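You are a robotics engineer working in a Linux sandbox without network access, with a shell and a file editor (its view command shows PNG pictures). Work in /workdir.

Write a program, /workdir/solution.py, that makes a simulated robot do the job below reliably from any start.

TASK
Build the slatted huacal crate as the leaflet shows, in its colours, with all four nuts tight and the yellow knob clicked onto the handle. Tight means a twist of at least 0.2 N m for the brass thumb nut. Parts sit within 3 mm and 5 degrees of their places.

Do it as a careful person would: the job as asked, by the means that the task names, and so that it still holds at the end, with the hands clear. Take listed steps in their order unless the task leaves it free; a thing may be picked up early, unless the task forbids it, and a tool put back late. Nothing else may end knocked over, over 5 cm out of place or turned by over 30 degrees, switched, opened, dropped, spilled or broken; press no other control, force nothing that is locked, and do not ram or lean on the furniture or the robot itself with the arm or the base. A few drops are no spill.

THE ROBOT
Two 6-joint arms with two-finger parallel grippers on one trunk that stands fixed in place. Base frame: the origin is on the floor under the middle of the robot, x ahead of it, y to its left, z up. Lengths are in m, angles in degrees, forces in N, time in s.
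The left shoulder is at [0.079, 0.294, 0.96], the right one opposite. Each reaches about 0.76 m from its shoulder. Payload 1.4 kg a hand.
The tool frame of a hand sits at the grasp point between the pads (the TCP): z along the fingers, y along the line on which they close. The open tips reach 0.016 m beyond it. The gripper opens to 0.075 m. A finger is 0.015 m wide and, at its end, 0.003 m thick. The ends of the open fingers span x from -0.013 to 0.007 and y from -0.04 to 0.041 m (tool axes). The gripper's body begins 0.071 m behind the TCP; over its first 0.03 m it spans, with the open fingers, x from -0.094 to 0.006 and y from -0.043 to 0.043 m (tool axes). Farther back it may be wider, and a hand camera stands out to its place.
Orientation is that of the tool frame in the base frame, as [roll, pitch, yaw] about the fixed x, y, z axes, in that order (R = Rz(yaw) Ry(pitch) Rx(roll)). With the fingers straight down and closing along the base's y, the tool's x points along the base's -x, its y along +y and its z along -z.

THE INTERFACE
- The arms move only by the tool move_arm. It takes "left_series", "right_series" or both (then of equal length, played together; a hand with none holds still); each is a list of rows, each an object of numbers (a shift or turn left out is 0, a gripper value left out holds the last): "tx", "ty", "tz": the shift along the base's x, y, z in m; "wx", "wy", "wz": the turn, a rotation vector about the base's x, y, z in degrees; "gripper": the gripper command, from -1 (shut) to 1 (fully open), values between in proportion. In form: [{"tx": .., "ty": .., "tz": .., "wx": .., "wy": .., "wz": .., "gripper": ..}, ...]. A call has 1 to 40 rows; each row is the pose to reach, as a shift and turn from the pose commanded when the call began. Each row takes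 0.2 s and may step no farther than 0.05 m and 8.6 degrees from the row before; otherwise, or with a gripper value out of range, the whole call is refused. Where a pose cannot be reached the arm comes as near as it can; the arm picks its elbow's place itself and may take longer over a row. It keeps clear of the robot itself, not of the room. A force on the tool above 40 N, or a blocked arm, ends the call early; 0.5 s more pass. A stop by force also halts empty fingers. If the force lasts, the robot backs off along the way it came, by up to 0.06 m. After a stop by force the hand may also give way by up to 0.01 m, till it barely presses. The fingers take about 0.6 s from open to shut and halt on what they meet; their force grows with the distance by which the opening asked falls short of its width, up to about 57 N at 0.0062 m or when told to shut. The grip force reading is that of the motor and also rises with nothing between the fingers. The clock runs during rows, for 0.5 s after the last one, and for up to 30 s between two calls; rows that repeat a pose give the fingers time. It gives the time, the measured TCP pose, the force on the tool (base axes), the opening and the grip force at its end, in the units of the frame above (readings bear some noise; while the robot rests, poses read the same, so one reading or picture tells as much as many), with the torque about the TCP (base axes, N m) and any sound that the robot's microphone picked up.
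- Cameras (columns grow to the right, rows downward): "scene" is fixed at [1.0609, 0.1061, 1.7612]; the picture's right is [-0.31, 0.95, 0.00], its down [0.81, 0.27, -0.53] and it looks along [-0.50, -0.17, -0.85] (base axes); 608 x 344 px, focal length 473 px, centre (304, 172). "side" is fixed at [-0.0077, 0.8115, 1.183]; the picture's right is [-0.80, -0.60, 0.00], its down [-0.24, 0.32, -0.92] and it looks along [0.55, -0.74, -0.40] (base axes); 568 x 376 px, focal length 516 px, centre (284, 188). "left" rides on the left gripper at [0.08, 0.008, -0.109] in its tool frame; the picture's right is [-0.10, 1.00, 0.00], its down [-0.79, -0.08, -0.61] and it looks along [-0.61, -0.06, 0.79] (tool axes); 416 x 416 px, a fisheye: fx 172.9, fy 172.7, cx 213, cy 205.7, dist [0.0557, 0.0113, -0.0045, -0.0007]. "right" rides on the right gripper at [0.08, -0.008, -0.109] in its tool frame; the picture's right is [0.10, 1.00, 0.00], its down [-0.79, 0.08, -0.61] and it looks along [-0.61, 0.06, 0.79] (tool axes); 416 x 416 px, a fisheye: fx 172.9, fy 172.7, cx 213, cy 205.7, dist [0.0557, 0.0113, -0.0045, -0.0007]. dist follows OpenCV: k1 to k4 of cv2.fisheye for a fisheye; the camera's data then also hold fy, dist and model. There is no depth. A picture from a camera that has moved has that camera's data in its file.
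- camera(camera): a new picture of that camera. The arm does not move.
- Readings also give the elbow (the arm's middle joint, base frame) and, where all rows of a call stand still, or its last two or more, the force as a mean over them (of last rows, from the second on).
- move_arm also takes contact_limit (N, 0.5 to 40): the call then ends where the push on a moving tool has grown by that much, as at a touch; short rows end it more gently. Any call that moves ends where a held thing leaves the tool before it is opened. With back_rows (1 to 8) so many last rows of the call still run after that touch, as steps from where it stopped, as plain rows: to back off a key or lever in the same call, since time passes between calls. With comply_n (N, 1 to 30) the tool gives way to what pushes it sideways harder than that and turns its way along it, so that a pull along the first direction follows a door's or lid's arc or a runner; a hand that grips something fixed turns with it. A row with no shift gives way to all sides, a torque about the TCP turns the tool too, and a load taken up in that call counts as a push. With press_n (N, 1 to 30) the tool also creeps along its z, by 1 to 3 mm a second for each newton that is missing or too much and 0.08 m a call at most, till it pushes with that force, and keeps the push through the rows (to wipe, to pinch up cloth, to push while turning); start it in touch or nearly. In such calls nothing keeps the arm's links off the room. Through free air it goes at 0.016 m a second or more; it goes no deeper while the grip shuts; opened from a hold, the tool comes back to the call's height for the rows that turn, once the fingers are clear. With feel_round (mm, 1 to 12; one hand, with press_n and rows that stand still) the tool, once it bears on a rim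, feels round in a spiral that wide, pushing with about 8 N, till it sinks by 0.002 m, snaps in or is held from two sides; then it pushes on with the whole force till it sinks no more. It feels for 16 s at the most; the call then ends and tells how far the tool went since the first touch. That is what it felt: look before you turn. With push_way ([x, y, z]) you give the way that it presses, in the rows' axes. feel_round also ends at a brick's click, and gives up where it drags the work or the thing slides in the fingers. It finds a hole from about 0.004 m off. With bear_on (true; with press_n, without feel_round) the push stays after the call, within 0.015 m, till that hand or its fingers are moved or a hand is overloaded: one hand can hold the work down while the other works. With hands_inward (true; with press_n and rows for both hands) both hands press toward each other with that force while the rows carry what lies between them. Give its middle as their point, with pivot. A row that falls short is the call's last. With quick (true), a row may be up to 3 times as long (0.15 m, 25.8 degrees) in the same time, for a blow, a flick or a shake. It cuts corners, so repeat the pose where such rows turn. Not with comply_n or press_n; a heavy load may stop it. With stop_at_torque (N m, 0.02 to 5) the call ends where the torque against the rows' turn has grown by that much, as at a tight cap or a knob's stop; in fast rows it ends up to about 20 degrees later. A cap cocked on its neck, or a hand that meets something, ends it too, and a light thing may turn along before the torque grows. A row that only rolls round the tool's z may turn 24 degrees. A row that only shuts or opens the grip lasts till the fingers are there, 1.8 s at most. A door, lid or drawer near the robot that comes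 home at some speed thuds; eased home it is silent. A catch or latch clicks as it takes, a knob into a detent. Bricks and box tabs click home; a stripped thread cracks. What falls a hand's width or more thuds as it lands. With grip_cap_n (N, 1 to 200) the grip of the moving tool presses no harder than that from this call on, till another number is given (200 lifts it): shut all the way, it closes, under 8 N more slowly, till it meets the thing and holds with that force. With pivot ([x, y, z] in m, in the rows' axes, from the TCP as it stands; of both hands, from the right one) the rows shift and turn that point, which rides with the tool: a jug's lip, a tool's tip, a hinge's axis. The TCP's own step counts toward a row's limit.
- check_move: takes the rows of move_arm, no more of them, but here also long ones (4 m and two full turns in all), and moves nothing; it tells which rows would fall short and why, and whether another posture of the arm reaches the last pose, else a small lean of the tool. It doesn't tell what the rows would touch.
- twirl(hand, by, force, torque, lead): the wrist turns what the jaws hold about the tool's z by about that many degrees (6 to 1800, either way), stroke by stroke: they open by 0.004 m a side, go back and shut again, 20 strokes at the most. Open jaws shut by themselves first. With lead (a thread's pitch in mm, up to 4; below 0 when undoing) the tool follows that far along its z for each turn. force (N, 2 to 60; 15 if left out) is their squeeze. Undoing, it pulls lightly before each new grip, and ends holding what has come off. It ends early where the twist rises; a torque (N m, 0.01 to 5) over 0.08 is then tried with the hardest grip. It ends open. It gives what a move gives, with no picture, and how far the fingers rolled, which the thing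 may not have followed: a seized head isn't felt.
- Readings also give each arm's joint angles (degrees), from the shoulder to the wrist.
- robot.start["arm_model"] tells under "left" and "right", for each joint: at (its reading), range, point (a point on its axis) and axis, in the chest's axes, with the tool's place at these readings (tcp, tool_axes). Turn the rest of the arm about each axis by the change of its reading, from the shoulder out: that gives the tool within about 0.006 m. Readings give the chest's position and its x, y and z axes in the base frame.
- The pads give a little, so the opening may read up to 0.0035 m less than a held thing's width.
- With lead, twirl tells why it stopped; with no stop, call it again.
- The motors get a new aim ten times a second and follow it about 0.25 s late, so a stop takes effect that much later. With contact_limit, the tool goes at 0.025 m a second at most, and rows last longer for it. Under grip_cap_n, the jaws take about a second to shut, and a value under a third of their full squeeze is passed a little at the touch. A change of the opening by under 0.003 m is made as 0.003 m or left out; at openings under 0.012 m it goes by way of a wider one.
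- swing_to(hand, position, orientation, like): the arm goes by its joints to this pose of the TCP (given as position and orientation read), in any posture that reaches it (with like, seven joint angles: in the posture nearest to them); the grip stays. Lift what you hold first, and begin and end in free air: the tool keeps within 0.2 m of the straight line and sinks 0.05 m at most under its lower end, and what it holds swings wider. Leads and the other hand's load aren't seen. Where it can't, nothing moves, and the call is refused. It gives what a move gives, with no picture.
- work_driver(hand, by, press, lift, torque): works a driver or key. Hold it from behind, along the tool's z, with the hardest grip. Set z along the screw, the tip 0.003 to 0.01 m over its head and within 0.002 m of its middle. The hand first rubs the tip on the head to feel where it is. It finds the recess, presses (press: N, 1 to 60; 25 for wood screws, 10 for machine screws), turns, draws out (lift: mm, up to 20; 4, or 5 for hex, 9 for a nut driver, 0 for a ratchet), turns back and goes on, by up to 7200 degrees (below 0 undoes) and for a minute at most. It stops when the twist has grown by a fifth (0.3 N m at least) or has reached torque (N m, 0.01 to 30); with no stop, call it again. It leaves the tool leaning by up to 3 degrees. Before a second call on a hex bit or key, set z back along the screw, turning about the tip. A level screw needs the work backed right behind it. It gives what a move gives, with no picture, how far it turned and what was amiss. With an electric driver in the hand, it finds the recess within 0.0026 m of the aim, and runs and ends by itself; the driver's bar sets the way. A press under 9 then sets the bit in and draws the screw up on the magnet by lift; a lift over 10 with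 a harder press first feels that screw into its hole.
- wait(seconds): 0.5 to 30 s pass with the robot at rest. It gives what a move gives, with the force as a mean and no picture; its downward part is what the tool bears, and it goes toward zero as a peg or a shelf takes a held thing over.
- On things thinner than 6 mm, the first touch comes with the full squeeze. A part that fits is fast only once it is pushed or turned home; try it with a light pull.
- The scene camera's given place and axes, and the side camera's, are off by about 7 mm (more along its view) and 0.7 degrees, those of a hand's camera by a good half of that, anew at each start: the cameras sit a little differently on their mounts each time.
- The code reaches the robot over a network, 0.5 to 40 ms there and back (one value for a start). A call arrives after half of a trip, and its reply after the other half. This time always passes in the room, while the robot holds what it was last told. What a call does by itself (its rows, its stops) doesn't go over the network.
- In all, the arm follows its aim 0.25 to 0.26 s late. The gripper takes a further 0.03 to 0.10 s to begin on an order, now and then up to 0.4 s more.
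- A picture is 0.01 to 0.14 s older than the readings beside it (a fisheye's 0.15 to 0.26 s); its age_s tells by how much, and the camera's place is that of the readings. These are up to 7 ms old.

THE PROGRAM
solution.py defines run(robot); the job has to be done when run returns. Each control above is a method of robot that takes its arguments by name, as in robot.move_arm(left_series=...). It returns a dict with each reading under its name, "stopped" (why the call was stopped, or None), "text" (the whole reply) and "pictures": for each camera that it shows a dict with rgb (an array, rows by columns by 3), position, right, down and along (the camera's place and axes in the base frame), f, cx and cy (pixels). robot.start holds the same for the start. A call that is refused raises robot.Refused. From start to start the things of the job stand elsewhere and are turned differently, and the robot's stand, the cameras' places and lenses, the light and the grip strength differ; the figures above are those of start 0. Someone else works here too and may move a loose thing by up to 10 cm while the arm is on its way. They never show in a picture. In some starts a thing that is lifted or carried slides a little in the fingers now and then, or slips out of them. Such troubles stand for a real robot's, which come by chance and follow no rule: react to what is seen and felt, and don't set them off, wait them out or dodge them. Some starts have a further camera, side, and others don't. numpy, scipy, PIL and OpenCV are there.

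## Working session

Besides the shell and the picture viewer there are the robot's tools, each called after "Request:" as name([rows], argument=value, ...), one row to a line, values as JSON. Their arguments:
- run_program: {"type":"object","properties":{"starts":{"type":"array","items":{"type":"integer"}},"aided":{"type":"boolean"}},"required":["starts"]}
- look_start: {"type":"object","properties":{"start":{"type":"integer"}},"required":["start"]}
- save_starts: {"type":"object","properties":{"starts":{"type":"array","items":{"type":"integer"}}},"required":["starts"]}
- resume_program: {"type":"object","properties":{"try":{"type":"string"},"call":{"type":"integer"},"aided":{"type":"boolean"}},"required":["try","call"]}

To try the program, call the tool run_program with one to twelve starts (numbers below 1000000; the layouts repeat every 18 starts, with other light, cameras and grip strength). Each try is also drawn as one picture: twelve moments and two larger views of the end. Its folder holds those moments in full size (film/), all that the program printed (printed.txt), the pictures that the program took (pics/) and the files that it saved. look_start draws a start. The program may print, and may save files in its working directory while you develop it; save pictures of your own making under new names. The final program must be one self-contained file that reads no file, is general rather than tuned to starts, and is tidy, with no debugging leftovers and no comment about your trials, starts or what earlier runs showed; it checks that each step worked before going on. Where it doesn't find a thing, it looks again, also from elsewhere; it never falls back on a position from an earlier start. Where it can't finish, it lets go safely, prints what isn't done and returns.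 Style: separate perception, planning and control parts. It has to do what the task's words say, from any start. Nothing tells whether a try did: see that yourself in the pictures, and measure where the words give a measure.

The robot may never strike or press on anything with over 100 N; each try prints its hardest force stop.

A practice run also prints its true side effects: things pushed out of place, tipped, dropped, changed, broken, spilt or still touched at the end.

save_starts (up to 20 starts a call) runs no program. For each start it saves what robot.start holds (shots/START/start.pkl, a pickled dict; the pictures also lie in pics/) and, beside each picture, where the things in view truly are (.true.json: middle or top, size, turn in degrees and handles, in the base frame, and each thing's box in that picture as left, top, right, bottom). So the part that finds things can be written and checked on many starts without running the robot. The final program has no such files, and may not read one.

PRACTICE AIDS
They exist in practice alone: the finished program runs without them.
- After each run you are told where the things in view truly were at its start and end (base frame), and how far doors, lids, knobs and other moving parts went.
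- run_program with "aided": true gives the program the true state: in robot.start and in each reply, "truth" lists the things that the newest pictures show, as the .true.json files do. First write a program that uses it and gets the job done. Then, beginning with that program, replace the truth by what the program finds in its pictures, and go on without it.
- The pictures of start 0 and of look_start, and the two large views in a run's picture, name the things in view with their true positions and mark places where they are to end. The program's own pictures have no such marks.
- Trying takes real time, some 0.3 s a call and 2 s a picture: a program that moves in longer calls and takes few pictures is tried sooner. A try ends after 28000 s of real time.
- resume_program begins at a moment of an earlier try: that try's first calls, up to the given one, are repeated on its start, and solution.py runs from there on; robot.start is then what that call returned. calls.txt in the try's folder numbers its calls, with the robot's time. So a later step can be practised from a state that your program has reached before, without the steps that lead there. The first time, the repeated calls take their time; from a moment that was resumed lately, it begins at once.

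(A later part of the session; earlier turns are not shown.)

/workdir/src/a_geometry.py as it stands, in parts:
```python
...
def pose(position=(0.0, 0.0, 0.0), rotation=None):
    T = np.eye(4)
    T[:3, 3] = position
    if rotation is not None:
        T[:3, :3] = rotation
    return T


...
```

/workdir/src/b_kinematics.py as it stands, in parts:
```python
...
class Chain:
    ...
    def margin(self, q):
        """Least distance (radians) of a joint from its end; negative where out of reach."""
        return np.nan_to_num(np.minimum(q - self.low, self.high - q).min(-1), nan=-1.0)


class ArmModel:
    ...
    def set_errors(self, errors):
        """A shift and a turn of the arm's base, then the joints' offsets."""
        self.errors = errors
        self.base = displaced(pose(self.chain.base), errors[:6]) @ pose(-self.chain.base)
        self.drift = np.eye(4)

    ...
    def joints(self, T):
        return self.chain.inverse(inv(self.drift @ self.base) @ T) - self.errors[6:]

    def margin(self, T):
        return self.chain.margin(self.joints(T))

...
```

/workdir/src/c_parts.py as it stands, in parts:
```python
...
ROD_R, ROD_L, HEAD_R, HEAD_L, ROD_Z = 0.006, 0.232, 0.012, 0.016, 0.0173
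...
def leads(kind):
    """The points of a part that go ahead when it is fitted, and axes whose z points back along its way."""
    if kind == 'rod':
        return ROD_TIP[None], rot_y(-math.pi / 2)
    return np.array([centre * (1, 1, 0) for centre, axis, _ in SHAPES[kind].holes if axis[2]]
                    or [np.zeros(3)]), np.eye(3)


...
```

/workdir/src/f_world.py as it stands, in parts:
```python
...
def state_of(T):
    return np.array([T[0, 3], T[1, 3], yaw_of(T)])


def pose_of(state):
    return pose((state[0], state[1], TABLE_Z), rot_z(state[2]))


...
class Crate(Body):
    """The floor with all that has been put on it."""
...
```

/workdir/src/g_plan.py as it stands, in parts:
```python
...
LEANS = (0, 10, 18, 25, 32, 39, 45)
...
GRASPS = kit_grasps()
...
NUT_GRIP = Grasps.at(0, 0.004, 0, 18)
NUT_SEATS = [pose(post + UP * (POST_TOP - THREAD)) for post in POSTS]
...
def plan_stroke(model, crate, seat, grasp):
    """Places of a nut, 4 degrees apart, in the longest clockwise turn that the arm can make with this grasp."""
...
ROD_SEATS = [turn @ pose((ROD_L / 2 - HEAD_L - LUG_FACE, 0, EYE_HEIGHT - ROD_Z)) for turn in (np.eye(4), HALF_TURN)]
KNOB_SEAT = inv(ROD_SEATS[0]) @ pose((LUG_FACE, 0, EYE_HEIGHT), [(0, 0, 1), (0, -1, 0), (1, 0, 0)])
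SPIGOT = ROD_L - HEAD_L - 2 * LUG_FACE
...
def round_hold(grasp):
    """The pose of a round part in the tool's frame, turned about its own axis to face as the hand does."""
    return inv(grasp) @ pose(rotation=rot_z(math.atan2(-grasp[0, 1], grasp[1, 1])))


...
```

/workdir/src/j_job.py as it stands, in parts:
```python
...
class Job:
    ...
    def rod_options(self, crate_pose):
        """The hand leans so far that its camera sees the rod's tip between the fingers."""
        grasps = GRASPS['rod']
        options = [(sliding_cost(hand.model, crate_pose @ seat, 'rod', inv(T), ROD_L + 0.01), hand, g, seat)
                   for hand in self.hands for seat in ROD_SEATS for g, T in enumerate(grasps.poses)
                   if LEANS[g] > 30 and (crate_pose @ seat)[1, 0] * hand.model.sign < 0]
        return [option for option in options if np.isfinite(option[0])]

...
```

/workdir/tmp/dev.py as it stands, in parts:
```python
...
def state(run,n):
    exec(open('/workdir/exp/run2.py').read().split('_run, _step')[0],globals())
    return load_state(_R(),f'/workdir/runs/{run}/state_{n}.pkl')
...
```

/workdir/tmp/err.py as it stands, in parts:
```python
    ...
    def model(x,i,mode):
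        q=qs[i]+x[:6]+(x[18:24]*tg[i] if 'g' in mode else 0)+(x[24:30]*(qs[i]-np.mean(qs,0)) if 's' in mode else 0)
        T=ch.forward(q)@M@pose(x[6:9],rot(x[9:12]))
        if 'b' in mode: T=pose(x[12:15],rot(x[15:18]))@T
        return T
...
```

```bash
cd /workdir && cat src/f_world.py
```

```text
# --------------------------------------------------------------------------------------
# Perception: calibration and the map of the table
# --------------------------------------------------------------------------------------

MAP_CELL, MAP_CORNER, MAP_SIZE = 0.002, np.array([0.0, -0.9]), (480, 900)


def cells(points):
    """Rows and columns of the map under these points."""
    ij = np.rint((np.asarray(points)[..., :2] - MAP_CORNER) / MAP_CELL).astype(int)
    return np.clip(ij[..., 0], 0, MAP_SIZE[0] - 1), np.clip(ij[..., 1], 0, MAP_SIZE[1] - 1)


def disc(radius):
    n = round(radius / MAP_CELL)
    return (np.hypot(*np.mgrid[-n:n + 1, -n:n + 1]) < n + 0.5).astype(np.uint8)


def draw_heights(heights, body):
    """Raise a map of heights over the table to the body's top."""
    corners = np.array([(x, y, z) for x in (1, -1) for y in (1, -1) for z in (1, -1)])
    ring = np.arange(12) * math.pi / 6
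    solids = [centre + half * corners for centre, half, _ in body.shape.boxes]
    for centre, axis, radius, half, *_ in body.shape.cylinders:
        u = np.roll(np.abs(axis), 1)
        rim = centre + radius * (np.outer(np.cos(ring), u) + np.outer(np.sin(ring), np.cross(axis, u)))
        solids.append(np.vstack([rim + half * axis, rim - half * axis]))
    for solid in solids:
        points = apply(body.pose, solid)
        i, j = cells(points)
        window = heights[i.min():i.max() + 1, j.min():j.max() + 1]
        patch = np.zeros(window.shape, np.float32)
        outline = cv2.convexHull(np.column_stack([j - j.min(), i - i.min()]).astype(np.int32))
        np.maximum(window, cv2.fillConvexPoly(patch, outline, float(points[:, 2].max() - TABLE_Z)), out=window)
    return heights


def height_map(bodies):
    heights = np.zeros(MAP_SIZE, np.float32)
    for body in bodies:
        draw_heights(heights, body)
    return heights


class Shot:
    """A survey picture, the arm's joints when it was taken, and the parts found in it."""

    def __init__(self, hand):
        self.hand, self.joints, self.view, self.found = hand, hand.joints, hand.view(), []


class Calibration:
    """The errors of both arms, found from survey shots."""

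    DOUBT = np.repeat([0.004, 0.006, 0.035], (3, 3, 6))
    PLAY = np.repeat([0.0007, 0.002], 3)

    def __init__(self, hands, shots):
        self.hands, self.shots = hands, shots
        self.doubt, self.play = np.tile(self.DOUBT, len(hands)), np.tile(self.PLAY, len(shots))
        self.errors = np.concatenate([hand.model.errors for hand in hands])

    def cameras(self, errors):
        for hand, own in zip(self.hands, errors.reshape(len(self.hands), -1)):
            hand.model.set_errors(own.copy())
        return [shot.hand.model.tool(shot.joints) @ shot.hand.mount for shot in self.shots]

    def _solve(self, misfit):
        self.errors = least_squares(lambda e: np.r_[misfit(self.cameras(e)), e / self.doubt], self.errors,
                                    loss='soft_l1', x_scale=self.doubt, ftol=1e-3, max_nfev=20).x
        for shot, T in zip(self.shots, self.cameras(self.errors)):
            shot.view.pose = T

    def by_edges(self, shown, reaches):
        """From the edges of the given bodies in each shot."""
        def steps(starts, ends):
            return np.concatenate([own_step(A, B) for A, B in zip(starts, ends)])

        views = [shot.view for shot in self.shots]
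        before = self.cameras(self.errors)
        moves = np.array([steps(before, self.cameras(self.errors + change)) for change in np.diag(self.doubt)])
        fit_views(views, shown, moves.T @ moves + np.diag(self.play ** 2), reaches)
        self._solve(lambda cameras: steps(cameras, [view.pose for view in views]) / self.play)

    def by_pairs(self, gate):
        """From the places of parts that were found in two shots."""
        shots = self.shots
        pairs = [(i, j, a, b) for i, one in enumerate(shots) for j, other in enumerate(shots[:i])
                 for a in one.found for b in other.found if same_part(a, b, 0.12 if KIT[a.kind] == 1 else gate)]
        sighted = [(i, body) for i, shot in enumerate(shots) for body in shot.found]
        taken_by, bodies = [i for i, _ in sighted], [body for _, body in sighted]
        first, second = ([bodies.index(pair[k]) for pair in pairs] for k in (2, 3))
        before = np.array([shot.view.pose for shot in shots])
        rays = np.array([apply(inv(before[i]), body.position) for i, body in sighted])

        def places(cameras):
            T = np.array(cameras)[taken_by]
            d = np.einsum('nij,nj->ni', T[:, :3, :3], rays)
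            return T[:, :3, 3] + d * (TABLE_Z - T[:, 2, 3:]) / d[:, 2:]

        def misfit(cameras):
            p = places(cameras)
            return np.r_[(p[first] - p[second])[:, :2].ravel() / 0.003,
                         (np.array(cameras) - before)[:, 2].ravel() / 0.01]

        self._solve(misfit)
        for (i, body), place in zip(sighted, places([shot.view.pose for shot in shots])):
            body.pose = pose(place, rot_z(yaw_of(shots[i].view.pose @ inv(before[i]) @ body.pose)))


def same_part(a, b, distance):
    turn = wrap(yaw_of(a.pose) - yaw_of(b.pose), math.pi)
    return a.kind == b.kind and norm(a.position - b.position) < distance and (a.kind in ROUND or abs(turn) < 0.2)


def merge_findings(shots, known=()):
    """One body for each part: the nearest sighting of those that most shots agree on."""
    sighted = sorted(((norm(body.position - shot.view.pose[:3, 3]), body) for shot in shots for body in shot.found),
                     key=lambda pair: pair[0])
    groups = []
    for distance, body in sighted:
        group = next((g for g in groups if same_part(g[0], body, 0.015)), None)
        if group is None:
            groups.append([body, 1 / distance])
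        else:
            group[1] += 1 / distance
    bodies = list(known)
    for body, _ in sorted(groups, key=lambda g: (g[0].kind not in ('floor', 'rod'), -g[1])):
        if sum(b.kind == body.kind for b in bodies) < KIT[body.kind] and not any(overlap(body, b) for b in bodies):
            bodies.append(body)
    return bodies[len(known):]


def table_maps(views, bodies):
    """Where the table is, and where something stands on it that is no part of the kit."""
    step = 3
    i, j = np.mgrid[:MAP_SIZE[0]:step, :MAP_SIZE[1]:step] + (step - 1) / 2
    points = np.stack([i * MAP_CELL + MAP_CORNER[0], j * MAP_CELL + MAP_CORNER[1], np.full(i.shape, TABLE_Z)], -1)
    bare = np.zeros(i.shape, np.uint8)
    for view in views:
        uv = view.pixels(points)
        near = norm(points - view.pose[:3, 3], axis=-1) < 0.55
        bare |= near & view.sees(uv) & (view.sample(uv, tint_shares(view)['table']) > 0.7)
    bare, wide = (cv2.resize(cv2.morphologyEx(bare, cv2.MORPH_OPEN, np.ones((size, size))), MAP_SIZE[::-1],
                             interpolation=cv2.INTER_NEAREST)
                  for size in (3, 11))
    table = cv2.fillConvexPoly(np.zeros_like(bare), cv2.convexHull(cv2.findNonZero(wide)), 1)
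    parts = cv2.dilate((height_map(bodies) > 0).astype(np.uint8), disc(0.012))
    return table > 0, cv2.morphologyEx(table & ~(bare | parts) & 1, cv2.MORPH_OPEN, disc(0.02)) > 0


# --------------------------------------------------------------------------------------
# Perception: keeping track of the parts
# --------------------------------------------------------------------------------------

POSTS = np.array([(x, y, 0.0) for x in (POST_X, -POST_X) for y in (POST_Y, -POST_Y)])
HALF_TURN = pose(rotation=rot_z(math.pi))


def state_of(T):
    return np.array([T[0, 3], T[1, 3], yaw_of(T)])


def pose_of(state):
    return pose((state[0], state[1], TABLE_Z), rot_z(state[2]))


def slat_places(layer):
    """The two places of a layer's slats on the floor."""
    z = DECK_TOP + layer * SLAT_H
    if layer % 2:
        return [pose((0, y, z)) for y in (POST_Y, -POST_Y)]
    return [pose((x, 0, z), rot_z(math.pi / 2)) for x in (POST_X, -POST_X)]


def lies_on(rod, rest):
    if (rod.kind, rest.kind) != ('rod', 'rest'):
        return False
    offset = apply(inv(rest.pose), rod.position)
    return abs(offset[0]) < 0.05 and abs(offset[1]) < 0.008


class Crate(Body):
    """The floor with all that has been put on it."""

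    def add(self, kind, place):
        self.parts.append((kind, place))
        self.shape = self.shape.joined(SHAPES[kind], place)

    def take_off(self, place, within):
        kept = [part for part in self.parts if norm(part[1][:3, 3] - place[:3, 3]) > within]
        self.parts, self.shape = [], SHAPES['floor']
        for part in kept:
            self.add(*part)

    def place_of(self, kind):
        return [place for own, place in self.parts if own == kind]

    def free(self, places):
        return [T for T in places if all(norm(T[:3, 3] - taken[:3, 3]) > 0.005 for _, taken in self.parts)]


class Scene:
    """What is believed to be where, checked against every new picture."""

    def __init__(self, bodies, table, clutter):
        self.crate = Crate('floor', next(b.pose for b in bodies if b.kind == 'floor'))
        self.loose = [b for b in bodies if b.kind != 'floor']
        self.table, self.clutter, self.fallen = table, clutter, set()

    @property
    def bodies(self):
        return [self.crate] + self.loose

    def of_kind(self, kind):
        return [b for b in self.loose if b.kind == kind]

    def missing(self):
        kinds = [b.kind for b in self.bodies] + [kind for kind, _ in self.crate.parts]
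        return [kind for kind in KIT if kinds.count(kind) < KIT[kind]]

    def lay(self, body):
        """Take a part to lie on the table; the rod lies lower and aslant unless it is on its rest."""
        body.pose = pose_of(state_of(body.pose))
        if body.kind == 'rod' and not any(lies_on(body, other) for other in self.loose):
            body.pose = shifted(body.pose @ swung((ROD_R - HEAD_R) * UP), (HEAD_R - ROD_Z) * UP)

    def lose(self, body):
        """Forget where a part is; when it turns up again, it may lie on any side."""
        self.loose = [b for b in self.loose if b is not body]
        self.may_have_fallen(body.kind)

    def may_have_fallen(self, kind):
        if (kind, 1) in FALLEN:
            self.fallen.add(kind)

    def look(self, hand, focus=None):
        """Fix the hand's pose by the parts in view, and their poses and that of its load by the hand."""
        hand.forget_tilt()
        view = hand.view()
        expected, load = view.pose.copy(), [body for body, _ in hand.load]
        colours = hue_picture(view, load)
        for _ in range(2):
            view.pose = expected.copy()
            near = [b for b in self.bodies if b not in load
                    and (b is focus or norm(b.position - expected[:3, 3]) < 0.3 + b.shape.radius)]
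            doubtful = self._fit_all(view, colours, near, load, focus)
            if not any([self._look_for(view, colours, body, matched) for body, matched in doubtful]):
                break
        hand.correct(view.pose @ inv(expected))
        log('    look', hand.robot.n, (own_step(expected, view.pose)[:3] * 1e3).round(1), np.degrees(norm(own_step(expected, view.pose)[3:])).round(2), self.note)  # dev
        if load and not load[0].tipped:
            self._look_at_load(hand, view, near)
        for body in find(view, self.missing(), self.bodies, 0.33, self.fallen):
            if body.kind in self.missing():
                body.unsure = body.kind in self.fallen and body.kind in ROUND and norm(body.position - expected[:3, 3]) > 0.23
                log('      found', body.kind, body.position, 'tipped', body.tipped, 'unsure', body.unsure)  # dev
                self.loose.append(body)
                self.lay(body)
        return view

    def _fit_all(self, view, colours, bodies, load, focus):
        """Returns the bodies that fit badly. Round parts are too small to tell where the camera is."""
        behind_rod = any(body.kind == 'rod' for body in load[:1])
        # From behind the rod, the crate shows too little of itself to tell a turn from a shift.
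        free, reaches = (0.003, 0.003) if behind_rod else (0.005, 0.05), (7, 4, 2.5, 1.5, 1.5)
        for body in bodies:
            body.may_slide(*(free if body in (focus, self.crate) else (0.001, 0.01)))
        if focus is self.crate and focus.parts and not behind_rod:
            align_by_colour(view, colours, focus)
            fit_aside(view, colours, focus, load)
            reaches = reaches[1:]
        elif focus in bodies and focus.kind == 'rod':
            fit_aside(view, colours, focus, [b for b in bodies if b is not focus])
            reaches = reaches[1:]
        doubtful = []
        self.note = ''  # dev
        for is_round, camera_doubt in ((False, (0.002, 0.003)), (True, (0, 0))):
            group = [b for b in bodies if (b.kind in ROUND) == is_round]
            if group:
                others = load + [b for b in bodies if b not in group]
                for body, matched, shown in zip(group, *fit(view, group, camera_doubt, reaches, others).agreement()):
                    if shown >= 14 and matched < shown * (0.33 if body.parts else 0.75 if body is focus else 0.45):
                        doubtful.append((body, matched))
                    self.note += ' %s%s%d/%d' % ('*' * (body is focus), body.kind[:3], matched, shown) if body in (focus, self.crate) or body in dict(doubtful) else ''  # dev
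        return doubtful

    def _look_at_load(self, hand, view, others):
        """The load may sit a little along the fingers from where it was gripped, or have slid or tipped between them."""
        body, hold = hand.load[0]
        others = others + [b for b, _ in hand.load[1:]]
        across, upright = np.abs(hold[1, :3]) > 0.7, np.array([False, False, True])

        def attempt(doubt, slide=(0.0, 0.0, 0.0), tip=0.0):
            body.pose, body.doubt = hand.tool @ pose(rotation=rot_y(tip)) @ hold @ pose(slide), doubt
            edges = fit(view, [body], (0, 0), (6, 4, 2.5, 1.5, 1.5), others, Outline if body.kind == 'nut' else Edges)
            (matched,), (shown,) = edges.agreement()
            return matched / (shown + 2), body.pose

        tight = np.r_[np.where(across, 0.0005, np.where(upright, 0.0003, 0.002)), 0, 0,
                      0 if body.kind in ROUND else 0.008]
        loose = np.r_[np.where(across, 0.0005, 0.003), np.where(across, 0.05, 0.008) * (body.kind not in ROUND)]
        best = attempt(np.array([0.0005, 0.0007, 0.002, 0, 0.03, 0.008]) if body.kind == 'rod' else tight)
        if best[0] < 0.6:
            slides = [-depth * UP for depth in (0, 0.005, 0.01)] + [d * np.cross(across, UP)
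                                                                    for d in (0.008, -0.008, 0.016, -0.016)]
            tips = () if body.kind in ROUND else (0.04, 0.08, 0.13) if body.kind == 'rod' else (0.1, 0.2)
            slips = [attempt(loose, slide)
                     for slide in slides] + [attempt(loose, tip=way * tip) for tip in tips for way in (1, -1)]
            slipped = max(slips, key=lambda result: result[0])
            if slipped[0] > max(0.65, best[0] + 0.2):
                log('      slipped from %.2f' % best[0])  # dev
                best = slipped
        log('      load %.2f' % best[0], (own_step(hand.tool @ hold, best[1])[:3] * 1e3).round(1), np.degrees(own_step(hand.tool @ hold, best[1])[3:]).round(1))  # dev
        change = inv(hand.tool) @ best[1] @ inv(hold) if best[0] > 0.35 else np.eye(4)
        hand.carry([(b, change @ T) for b, T in hand.load])

    def _look_for(self, view, colours, body, matched):
        """A part doesn't look as it should: True if it turns out to have been moved, or to be gone from there."""
        others = [b for b in self.bodies if b is not body]
        if body.parts:
            found, needed = [relocate(view, colours, body).may_slide(0.008, 0.08)], 1.4 * matched + 15
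            fit(view, found, reaches=(7, 4), others=others)
        else:
            found, needed = [] if body.tipped else find(view, [body.kind], others, 0.35), 1.15 * matched
        found = [b for b in found if fit(view, [b], reaches=(2, 1.5), others=others).agreement()[0][0] > needed]
        if found:
            log('      refound', body.kind, body.position, [b.position for b in found])  # dev
            T = min(found, key=lambda b: norm(b.position - body.position)).pose
            body.pose = T if body.kind == 'rod' or T[:3, 0] @ body.pose[:3, 0] > 0 else T @ HALF_TURN
            self.lay(body)
        elif body is not self.crate and bare_share(view, body, others) > 0.4:
            self.loose.remove(body)
            log('      gone', body.kind, body.position)  # dev
        return bool(found) or body not in self.bodies


def top_pixels(view, body, others):
    """Pixels in which the body's top should show."""
    _, height, inside, _ = stencil(body.kind)
    uv = view.pixels(apply(body.pose, np.column_stack([inside, np.full(len(inside), height)])))
    return uv[view.sees(uv) & (cast(view.pose[:3, 3], view.rays(uv), [body] + others)[3] == 0)]


def bare_share(view, body, others):
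    """How much of where the body would be seen shows the table instead."""
    uv = top_pixels(view, body, others)
    return view.sample(uv, tint_shares(view)['table']).mean() if len(uv) > 3 else math.nan


def is_absent(view, body, others):
    """Whether the body's edges are missing, and the colours are those of what lies behind it."""
    (matched,), (shown,) = fit(view, [body], reaches=(2, 1.5), others=others).agreement()
    uv = top_pixels(view, body, others)
    own, behind = ((hues(view.sample(uv)) == hues(cast(view.pose[:3, 3], view.rays(uv), group)[2])).sum()
                   for group in ([body], others))
    log('      there', matched, shown, own, behind)  # dev
    return matched < 0.33 * shown and behind > own
```

```bash
cd /workdir && tail -42 runs/031_start86/dev.txt | cut -c1-200; ls runs/031_start86/state_* | tail -3; grep -h "refound floor" runs/03[01]_*/dev.txt | wc -l;  grep "refound floor" runs/03[01]_*/dev.txt | cut -c1-150 | head -40
```

```text
    look 1467 [ 0.   0.4 -0.2] 0.21  *flo408/1002
    stroke 1 w 0.0258 [-0.6  0.  -0.3] [ 0.04  0.04 -0.01] stopped in row 3 (right hand): the torque grew by the amount [395.5  26.8 -84.3] 2284.6 
tighten right [ 0.095 -0.062  0.114]
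    look 1476 [ 0.1 -0.2  0.1] 0.2  *flo354/900
    look 1478 [ 0.1  0.1 -0.1] 0.12  *flo314/810
    look 1482 [-0.1 -0.5  0.4] 0.14  *flo217/707
    stroke 22 w 0.0239 [-0.3 -1.3 -0.3] [ 0.02 -0.05  0.31]  [395.8  26.7 -84.2] 2305.0 
    look 1487 [ 0.1 -0.3  0. ] 0.27  *flo316/889
    stroke 8 w 0.0239 [ 0.1 -0.3  0.8] [0.08 0.07 0.  ] stopped in row 9 (right hand): the torque grew by the amount [396.9  27.2 -83.9] 2314.6 
    look 1494 [ 0.  -0.2  0. ] 0.19  *flo309/883
    stroke 0 w 0.0255 [0.2 0.2 0.5] [-0.04  0.    0.02] stopped in row 3 (right hand): the torque grew by the amount [397.4  27.5 -84. ] 2320.3 
== step call 1503 cpu 153 t 2325.7
    look 1506 [-0.3  0.3 -0.1] 0.1  *flo484/1092
    look 1509 [ 0.  -1.2  0.3] 0.14  *flo416/946
hold right 0.0331
tighten left [-0.095  0.062  0.114]
    look 1517 [ 0.3  0.2 -0.5] 0.07  *flo364/720
    look 1519 [-0.  -0.3  0. ] 0.09  *flo356/676
    look 1524 [-0.1 -0.4  0.3] 0.22  *flo294/585
    stroke 16 w 0.0239 [-1.  -0.2 -1.4] [-0.08 -0.15 -0.04] stopped in row 14 (left hand): the torque grew by the amount [398.2  26.5 -84.1] 2362.8 
    look 1531 [ 0.1 -0.4  0.3] 0.14  *flo386/863
    stroke 6 w 0.0243 [-0.6  0.1 -0.1] [ 0.01 -0.1   0.09] stopped in row 9 (left hand): the torque grew by the amount  [397.8  26.  -84.3] 2372.2 
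tighten left [-0.095 -0.062  0.114]
    look 1540 [ 0.1  1.2 -0.9] 0.17  *flo524/1095
    look 1542 [ 0.  -0.1  0.1] 0.21  *flo483/1066
    look 1546 [-0.2 -0.6  0.2] 0.2  *flo447/1003
    stroke 14 w 0.0258 [-0.3  0.3  0.5] [ 0.09 -0.04 -0.03] stopped in row 13 (left hand): the torque grew by the amount [399.8  26.4 -84.4] 2392.4 
    look 1552 [ 0.1 -0.6  0.4] 0.16  *flo375/930
    stroke 21 w 0.0239 [-0.5 -1.  -0.6] [-0.05  0.12 -0.02] stopped in row 18 (left hand): the torque grew by the amount [399.6  25.8 -84.4] 2402.9 
== step call 1561 cpu 164 t 2408.1
SETBACK 1561 there is no rod part to be had
== step call 1563 cpu 164 t 2410.7
SETBACK 1563 there is no rod part to be had
== step call 1565 cpu 164 t 2413.1
SETBACK 1565 there is no rod part to be had
== step call 1566 cpu 164 t 2414.5
SETBACK 1566 there is no rod part to be had
== step call 1567 cpu 164 t 2415.8
SETBACK 1567 there is no rod part to be had
== step call 1567 cpu 164 t 2415.8
SETBACK 1567 there is no rod part to be had
== end call 1569
runs/031_start86/state_904.pkl
runs/031_start86/state_995.pkl
runs/031_start86/state_998.pkl
27
runs/030_start54/dev.txt:      refound floor [ 0.466  -0.0175  0.74  ] [array([ 0.474 , -0.0255,  0.74  ])]
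runs/030_start54/dev.txt:      refound floor [0.374  0.0259 0.74  ] [array([0.3799, 0.0255, 0.74  ])]
runs/030_start56/dev.txt:      refound floor [0.3622 0.0292 0.74  ] [array([0.3646, 0.0182, 0.74  ])]
runs/030_start57/dev.txt:      refound floor [0.3893 0.0129 0.74  ] [array([0.4105, 0.0156, 0.74  ])]
runs/030_start60/dev.txt:      refound floor [0.3589 0.02   0.74  ] [array([0.3587, 0.0201, 0.74  ])]
runs/030_start60/dev.txt:      refound floor [0.3786 0.0411 0.74  ] [array([0.3707, 0.036 , 0.74  ])]
runs/030_start62/dev.txt:      refound floor [0.3701 0.029  0.74  ] [array([0.3823, 0.0289, 0.74  ])]
runs/030_start64/dev.txt:      refound floor [0.3662 0.0113 0.74  ] [array([0.3614, 0.0055, 0.74  ])]
runs/030_start64/dev.txt:      refound floor [0.3814 0.0262 0.74  ] [array([0.3683, 0.0271, 0.74  ])]
runs/030_start64/dev.txt:      refound floor [0.364  0.0153 0.74  ] [array([0.3852, 0.0211, 0.74  ])]
runs/030_start64/dev.txt:      refound floor [0.3808 0.0273 0.74  ] [array([0.4055, 0.0402, 0.74  ])]
runs/030_start64/dev.txt:      refound floor [0.4219 0.0527 0.74  ] [array([0.4199, 0.0746, 0.74  ])]
runs/030_start64/dev.txt:      refound floor [0.4288 0.047  0.74  ] [array([0.4137, 0.067 , 0.74  ])]
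runs/030_start66/dev.txt:      refound floor [0.5677 0.0393 0.74  ] [array([0.5539, 0.0391, 0.74  ])]
runs/030_start66/dev.txt:      refound floor [0.3928 0.0193 0.74  ] [array([0.405 , 0.0192, 0.74  ])]
runs/030_start66/dev.txt:      refound floor [0.3873 0.0187 0.74  ] [array([0.3777, 0.0195, 0.74  ])]
runs/030_start66/dev.txt:      refound floor [0.3874 0.0493 0.74  ] [array([0.395 , 0.0479, 0.74  ])]
runs/030_start66/dev.txt:      refound floor [0.3772 0.0356 0.74  ] [array([0.3783, 0.0137, 0.74  ])]
runs/030_start70/dev.txt:      refound floor [0.4117 0.0088 0.74  ] [array([0.4103, 0.0383, 0.74  ])]
runs/031_start72/dev.txt:      refound floor [ 0.4713 -0.0057  0.74  ] [array([ 0.4746, -0.0251,  0.74  ])]
runs/031_start73/dev.txt:      refound floor [0.383 0.034 0.74 ] [array([0.3759, 0.0332, 0.74  ])]
runs/031_start73/dev.txt:      refound floor [0.3853 0.0467 0.74  ] [array([0.4299, 0.0531, 0.74  ])]
runs/031_start76/dev.txt:      refound floor [0.3626 0.0391 0.74  ] [array([0.3261, 0.0783, 0.74  ])]
runs/031_start79/dev.txt:      refound floor [ 0.461  -0.0514  0.74  ] [array([ 0.4668, -0.0558,  0.74  ])]
runs/031_start86/dev.txt:      refound floor [ 0.4669 -0.0643  0.74  ] [array([ 0.4729, -0.0774,  0.74  ])]
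runs/031_start86/dev.txt:      refound floor [0.4053 0.0179 0.74  ] [array([0.394 , 0.0238, 0.74  ])]
runs/031_start89/dev.txt:      refound floor [0.3726 0.0586 0.74  ] [array([0.3677, 0.0556, 0.74  ])]
```

View /workdir/runs/031_start86/film.png

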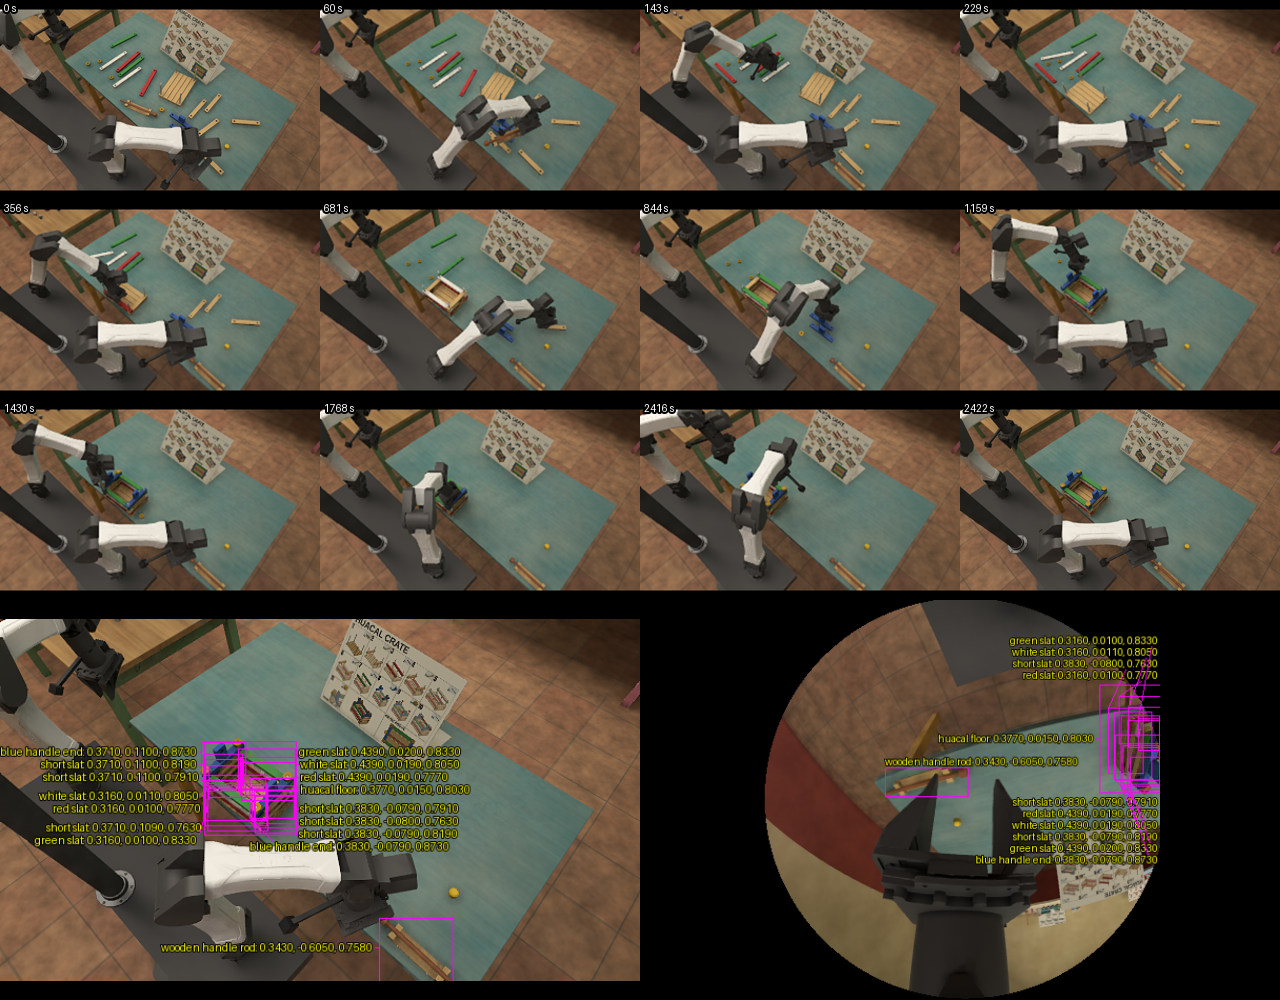

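```bash
cd /workdir && cat src/b_kinematics.py | sed -n 1,100p; python3 - <<'E'
exec(open('/workdir/tmp/dev.py').read())
J=state('031_start86',1561)
print([(b.kind,b.position) for b in J.scene.loose], state_of(J.scene.crate.pose), J.station)
for h in J.hands: print(h.side,h.model.errors, np.degrees(h.model.errors[6:]))
print([(o[0],o[1].side,o[2]) for o in J.rod_options(J.scene.crate.pose)])
print([(o[0],o[1].side,o[2]) for o in J.rod_options(pose_of(J.station))])
g=GRASPS['rod']
for h in J.hands:
  for seat in ROD_SEATS:
    if (J.scene.crate.pose@seat)[1,0]*h.model.sign<0:
      for k in (4,5,6):
        back=leads('rod')[1][:,2]
        P=np.array([J.scene.crate.pose@seat @ pose(gap * back) @ g.poses[k] for gap in np.linspace(0, ROD_L+.01, 5)])
        print(h.side,LEANS[k],np.degrees(h.model.margin(P)).round(1)); print(np.degrees(h.model.joints(P)).round())
E
```

```text
# --------------------------------------------------------------------------------------
# Kinematics
# --------------------------------------------------------------------------------------

class Chain:
    """Closed-form kinematics of one arm. Angles: swing, shoulder, elbow, wrist, side, roll."""

    OFFSET, UPPER, FORE_X, FORE_Z, WRIST, TOOL_X, TOOL_Z = 0.02, 0.264, 0.245, 0.06, 0.074, 0.044, 0.1663

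    def __init__(self, sign):
        """Swung far inward, the arm would meet the trunk."""
        self.base = np.array([0.06, 0.3 * sign, 0.96])
        self.low = np.radians([-108 + 32 * sign, -35, 28, -88, -88, -118])
        self.high = np.radians([108 + 32 * sign, 118, 175, 88, 88, 118])

    def frames(self, q):
        """Points on the six axes, the axes, and the tool's pose."""
        R = rot_z(q[0])
        points, axes = [self.base], [UP]
        p = self.base + R[:, 0] * self.OFFSET
        for angle, link in ((q[1], (0, 0, self.UPPER)), (q[2] - math.pi / 2, (self.FORE_X, 0, self.FORE_Z)),
                            (q[3] - math.pi / 2, (0, 0, -self.WRIST))):
            points.append(p)
            axes.append(R[:, 1])
            R = R @ rot_y(angle)
            p = p + R @ link
        points += [p, p]
        axes.append(-R[:, 0])
        R = R @ rot_x(-q[4])
        axes.append(-R[:, 2])
        R = R @ rot_z(-q[5]) @ np.diag([-1.0, 1.0, -1.0])
        return np.array(points), np.array(axes), pose(p + R @ (self.TOOL_X, 0, self.TOOL_Z), R)

    def forward(self, q):
        return self.frames(q)[2]

    def inverse(self, T, or_stretched=False):
        """Joint angles for poses (..., 4, 4), elbow up. Where the arm is too short: NaN, or those of the stretched arm."""
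        x, z = T[..., :3, 0], T[..., :3, 2]
        w = T[..., :3, 3] - self.TOOL_X * x - self.TOOL_Z * z - self.base
        swing = np.arctan2(w[..., 1], w[..., 0])
        c, s = np.cos(swing), np.sin(swing)
        z_out, z_side, z_up = z[..., 0] * c + z[..., 1] * s, z[..., 1] * c - z[..., 0] * s, z[..., 2]
        pitch = np.arctan2(-z_out, -z_up)
        side = -np.arcsin(np.clip(z_side, -1, 1))
        hinge = np.stack([np.cos(pitch) * c, np.cos(pitch) * s, -np.sin(pitch)], -1)
        roll = np.arctan2((hinge * T[..., :3, 1]).sum(-1), -(hinge * x).sum(-1))
        out = np.hypot(w[..., 0], w[..., 1]) - self.OFFSET + self.WRIST * np.sin(pitch)
        up = w[..., 2] + self.WRIST * np.cos(pitch)
        fore = math.hypot(self.FORE_X, self.FORE_Z)
        straightness = (out ** 2 + up ** 2 - self.UPPER ** 2 - fore ** 2) / (2 * self.UPPER * fore)
        with np.errstate(invalid='ignore'):
            bend = np.arccos(np.minimum(straightness, 0.9999) if or_stretched else straightness)
        shoulder = np.arctan2(out, up) - np.arctan2(fore * np.sin(bend), self.UPPER + fore * np.cos(bend))
        elbow = bend + math.atan2(self.FORE_Z, self.FORE_X)
        return np.stack([swing, shoulder, elbow, wrap(pitch + math.pi - shoulder - elbow), side, roll], -1)

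    def margin(self, q):
        """Least distance (radians) of a joint from its end; negative where out of reach."""
        return np.nan_to_num(np.minimum(q - self.low, self.high - q).min(-1), nan=-1.0)


class ArmModel:
    """Where the tool truly is for given joint readings: the chain and its calibration."""

    def __init__(self, side):
        self.sign = 1 if side == 'left' else -1
        self.chain, self.troubles = Chain(self.sign), []
        self.set_errors(np.zeros(12))

    def set_errors(self, errors):
        """A shift and a turn of the arm's base, then the joints' offsets."""
        self.errors = errors
        self.base = displaced(pose(self.chain.base), errors[:6]) @ pose(-self.chain.base)
        self.drift = np.eye(4)

    def tool(self, q):
        return self.drift @ self.base @ self.chain.forward(q + self.errors[6:])

    def joints(self, T):
        return self.chain.inverse(inv(self.drift @ self.base) @ T) - self.errors[6:]

    def margin(self, T):
        return self.chain.margin(self.joints(T))

    def swing(self, A, B, pace):
        """Poses after A up to B with all joints turning evenly."""
        a, b = self.joints(A), self.joints(B)
        step = difference(A, B)
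        n = max(1, math.ceil(max(norm(step[:3]), 0.27 * norm(step[3:]), 0.2 * np.abs(b - a).max()) / pace))
        return np.array([self.tool(a + (b - a) * k / n) for k in range(1, n + 1)])

    def bearing(self, point):
        return math.atan2(point[1] - self.chain.base[1], point[0] - self.chain.base[0])

    def distance(self, point):
        return math.hypot(point[1] - self.chain.base[1], point[0] - self.chain.base[0])
[('rod', array([ 0.382, -0.6  ,  0.74 ])), ('knob', array([ 0.567, -0.576,  0.74 ])), ('rest', array([ 0.381, -0.596,  0.74 ]))] [ 0.4    0.026 -1.473] [0.392 0.035 1.571]
left [ 0.001  0.001 -0.001  0.001 -0.017  0.001  0.03   0.011 -0.001 -0.035 -0.007 -0.024] [ 1.715  0.608 -0.043 -2.027 -0.411 -1.364]
right [ 0.002 -0.001 -0.001 -0.003 -0.007  0.001  0.025  0.003 -0.014 -0.092 -0.003  0.036] [ 1.422  0.195 -0.804 -5.247 -0.175  2.04 ]
[]
[(np.float64(0.5512460392668119), 'right', 4)]
left 32 [43.  37.5 29.6 16.6  4.6]
[[-20.  14. 110.  45.  30.  64.]
 [-10.  11. 112.  50.  32.  76.]
 [  1.  11. 112.  57.  32.  88.]
 [ 12.  14. 109.  65.  32. 101.]
 [ 23.  18. 103.  72.  30. 113.]]
left 39 [47.1 39.1 25.  11.1 -1.1]
[[-16.  13. 113.  41.  37.  66.]
 [ -6.  11. 115.  49.  39.  79.]
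 [  5.  13. 113.  58.  39.  93.]
 [ 16.  16. 108.  68.  38. 107.]
 [ 26.  22. 101.  77.  36. 119.]]
left 45 [44.8 36.1 20.5  5.8 -6.5]
[[-14.  12. 116.  38.  43.  67.]
 [ -3.  12. 116.  48.  45.  82.]
 [  8.  14. 113.  60.  45.  98.]
 [ 19.  19. 107.  71.  43. 112.]
 [ 29.  26.  98.  81.  40. 124.]]
right 32 [32.4 27.6 21.5 14.6  4.6]
[[  22.   24.   95.   56.  -30.  -71.]
 [  13.   23.   97.   60.  -32.  -81.]
 [   4.   23.   96.   67.  -32.  -92.]
 [  -5.   26.   93.   73.  -31. -103.]
 [ -14.   31.   86.   81.  -30. -113.]]
right 39 [35.8 28.6 20.2  9.9 -0.6]
[[  19.   23.   99.   52.  -37.  -73.]
 [  10.   23.   99.   59.  -39.  -84.]
 [   1.   25.   96.   68.  -39.  -96.]
 [  -8.   29.   91.   77.  -38. -108.]
 [ -17.   34.   82.   86.  -36. -119.]]
right 45 [38.4 28.9 17.5  5.1 -5.6]
[[  17.   23.  101.   50.  -44.  -74.]
 [   8.   24.  100.   59.  -45.  -87.]
 [  -2.   26.   96.   70.  -45. -101.]
 [ -11.   31.   89.   80.  -43. -113.]
 [ -19.   38.   79.   91.  -40. -124.]]
```

```bash
cd /workdir && sed -n 1,75p src/c_parts.py; cat > tmp/m1.py <<'E'
exec(open('/workdir/tmp/dev.py').read())
J=state('031_start86',1561)
for h in J.hands: h.model.set_errors(np.zeros(12))
L,R=J.hands
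g=GRASPS['rod']; back=leads('rod')[1][:,2]
def rodm(T,h,k=4):
    seat=[s for s in ROD_SEATS if (T@s)[1,0]*h.model.sign<0][0]
    P=np.array([T@seat @ pose(gap * back) @ g.poses[k] for gap in np.linspace(0, ROD_L+.01, 5)])
    return np.degrees(h.model.margin(P).min()),seat
def knobm(T,h,seat):
    bk=leads('knob')[1][:,2]; best=-99
    for G in GRASPS['knob'].poses[:10]:
        H=round_hold(G)
        if H[2,0]<-.3:
            best=max(best,np.degrees(h.model.margin(np.array([T@seat@KNOB_SEAT@pose(gap*bk)@inv(H) for gap in np.linspace(0,SPIGOT+.03,3)])).min()))
    return best
def strokes(T):
    c=Crate('floor',T); out=[]
    for s in NUT_SEATS:
        end=(T@pose((s[0,3],0,0)))[1,3]-T[1,3]
        out.append(len(plan_stroke((L if end>0 else R).model,c,s,NUT_GRIP)))
    return min(out)
for y in (-.02,0.0,0.035,0.07):
  print('y',y)
  for x in (.33,.35,.37,.39,.41,.43):
    row=[]
    for yaw in (75,80,85,90,95,100,105):
        T=pose_of((x,y,math.radians(yaw))); m,seat=rodm(T,R)
        row.append('%3d/%2d/%2d/%3d'%(m,knobm(T,L,seat),strokes(T),rodm(T,L)[0]))
    print(x,'   '.join(row))
E
python3 tmp/m1.py; for r in runs/03[01]_*; do echo $r $(grep -A0 "^rod " $r/dev.txt | head -1) $(grep "stroke" $r/dev.txt | tail -1 | grep -o "\[[^]]*\] [0-9.]* *$"); done
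```

```text
# --------------------------------------------------------------------------------------
# The parts of the kit
# --------------------------------------------------------------------------------------

COLOUR = {'table': (105, 138, 130), 'wood': (213, 188, 129), 'red': (198, 73, 71), 'white': (246, 254, 242),
          'green': (88, 170, 92), 'blue': (55, 92, 154), 'steel': (120, 125, 115), 'thread': (190, 195, 195),
          'brass': (140, 118, 38), 'yellow': (210, 190, 45), 'rod': (144, 103, 69)}

TABLE_Z = 0.74
SLAT_W, SLAT_H = 0.022, 0.014
POST_X, POST_Y, POST_R, POST_TOP, THREAD = 0.095, 0.062, 0.004, 0.127, 0.013
HOLE_R, SLAT_END = 0.0047, 0.013
DECK_TOP, DECK_H, DECK_RIM, PLANK_GAP = 0.016, 0.008, 0.011, 0.002
LUG_W, LUG_T, LUG_TOP, EYE_Z, EYE_R = 0.034, 0.014, 0.066, 0.05, 0.0068
NUT_R, NUT_H, NUT_HEAD, NUT_COLLAR_R, NUT_BORE = 0.013, 0.013, 0.008, 0.007, 0.004
PITCH, NUT_TRAVEL = 0.00125, 0.007
KNOB_R, KNOB_H, KNOB_CAP_R, KNOB_CAP_H = 0.0118, 0.0145, 0.009, 0.003
ROD_R, ROD_L, HEAD_R, HEAD_L, ROD_Z = 0.006, 0.232, 0.012, 0.016, 0.0173
ROD_TIP, ROD_END = np.array([(ROD_L / 2, 0, ROD_Z), (-ROD_L / 2, 0, ROD_Z)])
REST_L, REST_W, REST_H, REST_BLOCK, REST_TOP = 0.156, 0.04, 0.004, 0.016, 0.018

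KIT = {'floor': 1, 'short': 6, 'red': 2, 'white': 2, 'green': 2, 'blue': 2, 'nut': 4, 'rod': 1, 'knob': 1, 'rest': 1}
LAYERS = ('short', 'red', 'short', 'white', 'short', 'green', 'blue')
ROUND = ('nut', 'knob')
EYE_HEIGHT, LUG_FACE = DECK_TOP + (len(LAYERS) - 1) * SLAT_H + EYE_Z, POST_X + LUG_T / 2
EDGE, HOLE, GROOVE = 0, 1, 2


class Shape:
    """Solids that hide things, and the points on their edges that a camera can follow."""

    def __init__(self):
        self.boxes, self.cylinders, self.holes, self._edges = [], [], [], []

    def line(self, a, b, faces, kind=EDGE, spacing=0.005):
        a, b = np.asarray(a, float), np.asarray(b, float)
        n = max(1, round(float(norm(b - a)) / spacing))
        for t in (np.arange(n) + 0.5) / n:
            self._edges.append([*(a + t * (b - a)), *unit(b - a), *faces[0], *faces[1], kind])

    def circle(self, centre, axis, radius, kind, count):
        axis = np.asarray(axis, float)
        u = np.roll(np.abs(axis), 1)
        v = np.cross(axis, u)
        for a in (np.arange(count) + 0.5) * 2 * math.pi / count:
            out = u * math.cos(a) + v * math.sin(a)
            self._edges.append([*(centre + radius * out), *np.cross(out, axis), *axis,
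                                *(axis if kind == HOLE else out), kind])

    def box(self, centre, size, colour, edges=True):
        centre, half, e = np.asarray(centre, float), np.asarray(size) / 2, np.eye(3)
        self.boxes.append((centre, half, COLOUR[colour]))
        for i, j, k in ((0, 1, 2), (1, 2, 0), (2, 0, 1)) if edges else ():
            for sj, sk in ((1, 1), (1, -1), (-1, 1), (-1, -1)):
                middle = centre + sj * half[j] * e[j] + sk * half[k] * e[k]
                self.line(middle - half[i] * e[i], middle + half[i] * e[i], (sj * e[j], sk * e[k]))

    def cylinder(self, centre, axis, radius, length, colour, rims=(1, -1), spacing=0.005):
        centre, axis = np.asarray(centre, float), np.asarray(axis, float)
        self.cylinders.append((centre, axis, radius, length / 2, COLOUR[colour], max(2, round(length / spacing))))
        for end in rims:
            self.circle(centre + end * axis * length / 2, end * axis, radius, EDGE, 12 if radius < 0.007 else 24)

    def hole(self, centre, axis, radius):
        self.holes.append((np.asarray(centre, float), np.asarray(axis, float), radius))
        self.circle(np.asarray(centre, float), axis, radius, HOLE, 16)

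    def done(self):
        self.edges = np.array(self._edges)
        self.radius = norm(self.edges[:, :3], axis=1).max()
        return self

    def joined(self, other, T):
        """This shape and another one that is set square to it."""
y -0.02
0.33   3/20/55/ -2     1/28/55/  0     0/36/55/  2    -2/37/55/  5    -4/31/55/  8    -6/25/55/ 11    -9/18/55/ 14
0.35   6/19/55/ -2     4/27/55/  0     1/35/55/  3     0/37/55/  7    -3/36/55/ 10    -5/30/55/ 14    -8/23/55/ 17
0.37   9/18/51/ -1     6/26/55/  1     3/34/55/  4     0/36/55/  8    -1/38/55/ 12    -4/34/55/ 15    -7/28/55/ 20
0.39  12/17/47/ -1     8/25/49/  2     5/33/53/  5     2/36/55/  9     0/38/55/ 13    -3/38/55/ 17    -6/33/51/ 22
0.41  14/16/37/ -6    10/24/43/  2     7/32/47/  6     3/36/49/ 10     0/38/53/ 14    -2/40/49/ 19   -13/37/47/ 24
0.43  16/12/21/-15    12/23/31/  0     8/32/39/  7     4/36/45/ 11     1/38/47/ 15    -6/40/43/ 20   -57/41/37/ 25
y 0.0
0.33   8/14/55/ -6     6/22/55/ -3     3/30/55/ -1     1/36/55/  1    -1/32/55/  3    -3/26/55/  6    -6/18/55/  8
0.35  11/14/55/ -5     8/21/55/ -2     6/29/55/  0     3/36/55/  3     0/36/55/  6    -2/30/55/  8    -5/23/55/ 11
0.37  14/13/55/ -4    11/21/55/ -1     7/29/55/  1     4/36/55/  4     1/37/55/  7    -1/34/55/ 11    -4/28/55/ 14
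0.39  17/13/49/ -3    13/20/53/  0     9/28/55/  2     5/36/55/  5     2/37/55/  9     0/38/53/ 13    -3/33/49/ 17
0.41  19/12/43/ -9    14/20/47/  0    10/28/49/  3     6/36/53/  6     3/37/49/ 10     0/39/47/ 14    -9/37/43/ 19
0.43  21/ 8/31/-57    16/19/39/ -2    12/27/43/  4     8/35/47/  8     4/37/43/ 12    -2/38/39/ 16   -57/41/31/ 21
y 0.035
0.33  14/ 5/55/-11    16/12/55/ -9    12/19/55/ -7     8/26/55/ -5     5/32/55/ -3     2/27/55/ -1     0/20/55/  0
0.35  19/ 5/55/-10    18/12/55/ -7    13/19/55/ -5    10/26/55/ -3     6/35/55/  0     3/31/55/  1     0/25/53/  3
0.37  24/ 5/55/ -9    19/12/55/ -6    15/19/55/ -4    11/27/55/ -1     7/35/55/  1     3/35/51/  3     0/30/49/  6
0.39  26/ 5/53/ -9    21/12/55/ -5    16/19/55/ -2    12/27/53/  0     8/35/49/  2     4/37/47/  5     0/33/43/  9
0.41  28/ 5/49/-16    22/12/51/ -4    17/19/51/ -1    13/27/47/  1     8/35/45/  4     5/37/39/  7    -4/38/31/ 11
0.43  29/ 2/43/-57    23/12/45/ -8    18/19/45/  0    13/27/41/  2     9/35/33/  6     1/37/25/  9   -12/38/11/ 13
y 0.07
0.33  12/-2/55/-15    21/ 2/55/-14    21/ 8/55/-12    17/15/55/-10    12/22/55/ -9     8/28/55/ -8     5/23/53/ -7
0.35  17/-2/55/-14    26/ 3/55/-12    22/ 9/55/-10    17/15/55/ -8    13/23/53/ -7     9/31/51/ -5     5/27/47/ -3
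0.37  22/-1/55/-13    29/ 3/55/-11    23/ 9/55/ -9    18/16/51/ -7    13/24/49/ -4     9/32/45/ -2     5/31/43/  0
0.39  26/-1/55/-16    29/ 4/53/-10    24/10/49/ -7    19/17/47/ -5    14/24/43/ -2    10/33/37/  0     4/35/29/  2
0.41  31/-1/51/-57    30/ 4/47/ -9    24/10/45/ -6    19/17/39/ -3    14/25/31/ -1     9/33/23/  1     0/36/ 9/  4
0.43  35/-3/45/-57    31/ 4/43/-16    25/11/35/ -5    19/18/25/ -2    14/26/15/  0     5/34/ 0/  3    -6/36/ 0/  7
runs/030_start54 rod right t 2122.9 [373.9 23.8 95.8] 2099.8
runs/030_start56 rod right t 2134.5 [368.2 20.9 90.7] 2110.3
runs/030_start57 rod right t 2113.4 [378.3 28.2 93.9] 2089.4
runs/030_start59 rod right t 1976.5 [371.2 21.7 94.6] 1953.3
runs/030_start60 [367.7 24.9 -88.6] 1717.1
runs/030_start61 rod right t 2162.9 [359.1 21.8 85.8] 2121.6
runs/030_start62 rod right t 1908.4 [371.4 21.8 86.4] 1883.5
runs/030_start64 [384.6 26.5 94.2] 2429.4
runs/030_start65 rod right t 2256.0 [363.6 31.3 85.2] 2230.9
runs/030_start66 [395.5 51.2 86.2] 1275.1
runs/030_start70 rod right t 2005.0 [368.6 30.5 87.7] 1976.0
runs/030_start71 rod right t 2157.5 [349.5 25.4 92.9] 2130.8
runs/031_start72 rod left t 2060.7 [374.3 10.1 97.4] 1996.8
runs/031_start73 [434.2 56.6 60.2] 1855.4
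runs/031_start76 [329. 73.6 54.8] 2254.6
runs/031_start78 rod right t 2220.3 [377.1 25.6 -95.3] 2199.5
runs/031_start79 rod right t 2083.2 [370.4 22.6 85.6] 2059.7
runs/031_start81 rod right t 1930.8 [365.4 16.8 87. ] 1903.5
runs/031_start82 rod right t 2006.9 [363.5 24.3 88.5] 1980.3
runs/031_start84 rod right t 2313.3 [365.1 19.4 87. ] 2290.5
runs/031_start85 rod left t 2045.2 [377.6 29.9 94.2] 1989.5
runs/031_start86 [399.6 25.8 -84.4] 2402.9
runs/031_start87 rod right t 1939.5 [352.7 23.6 87.8] 1916.5
runs/031_start89 rod right t 2169.0 [359.7 27.7 90.2] 2104.5
```

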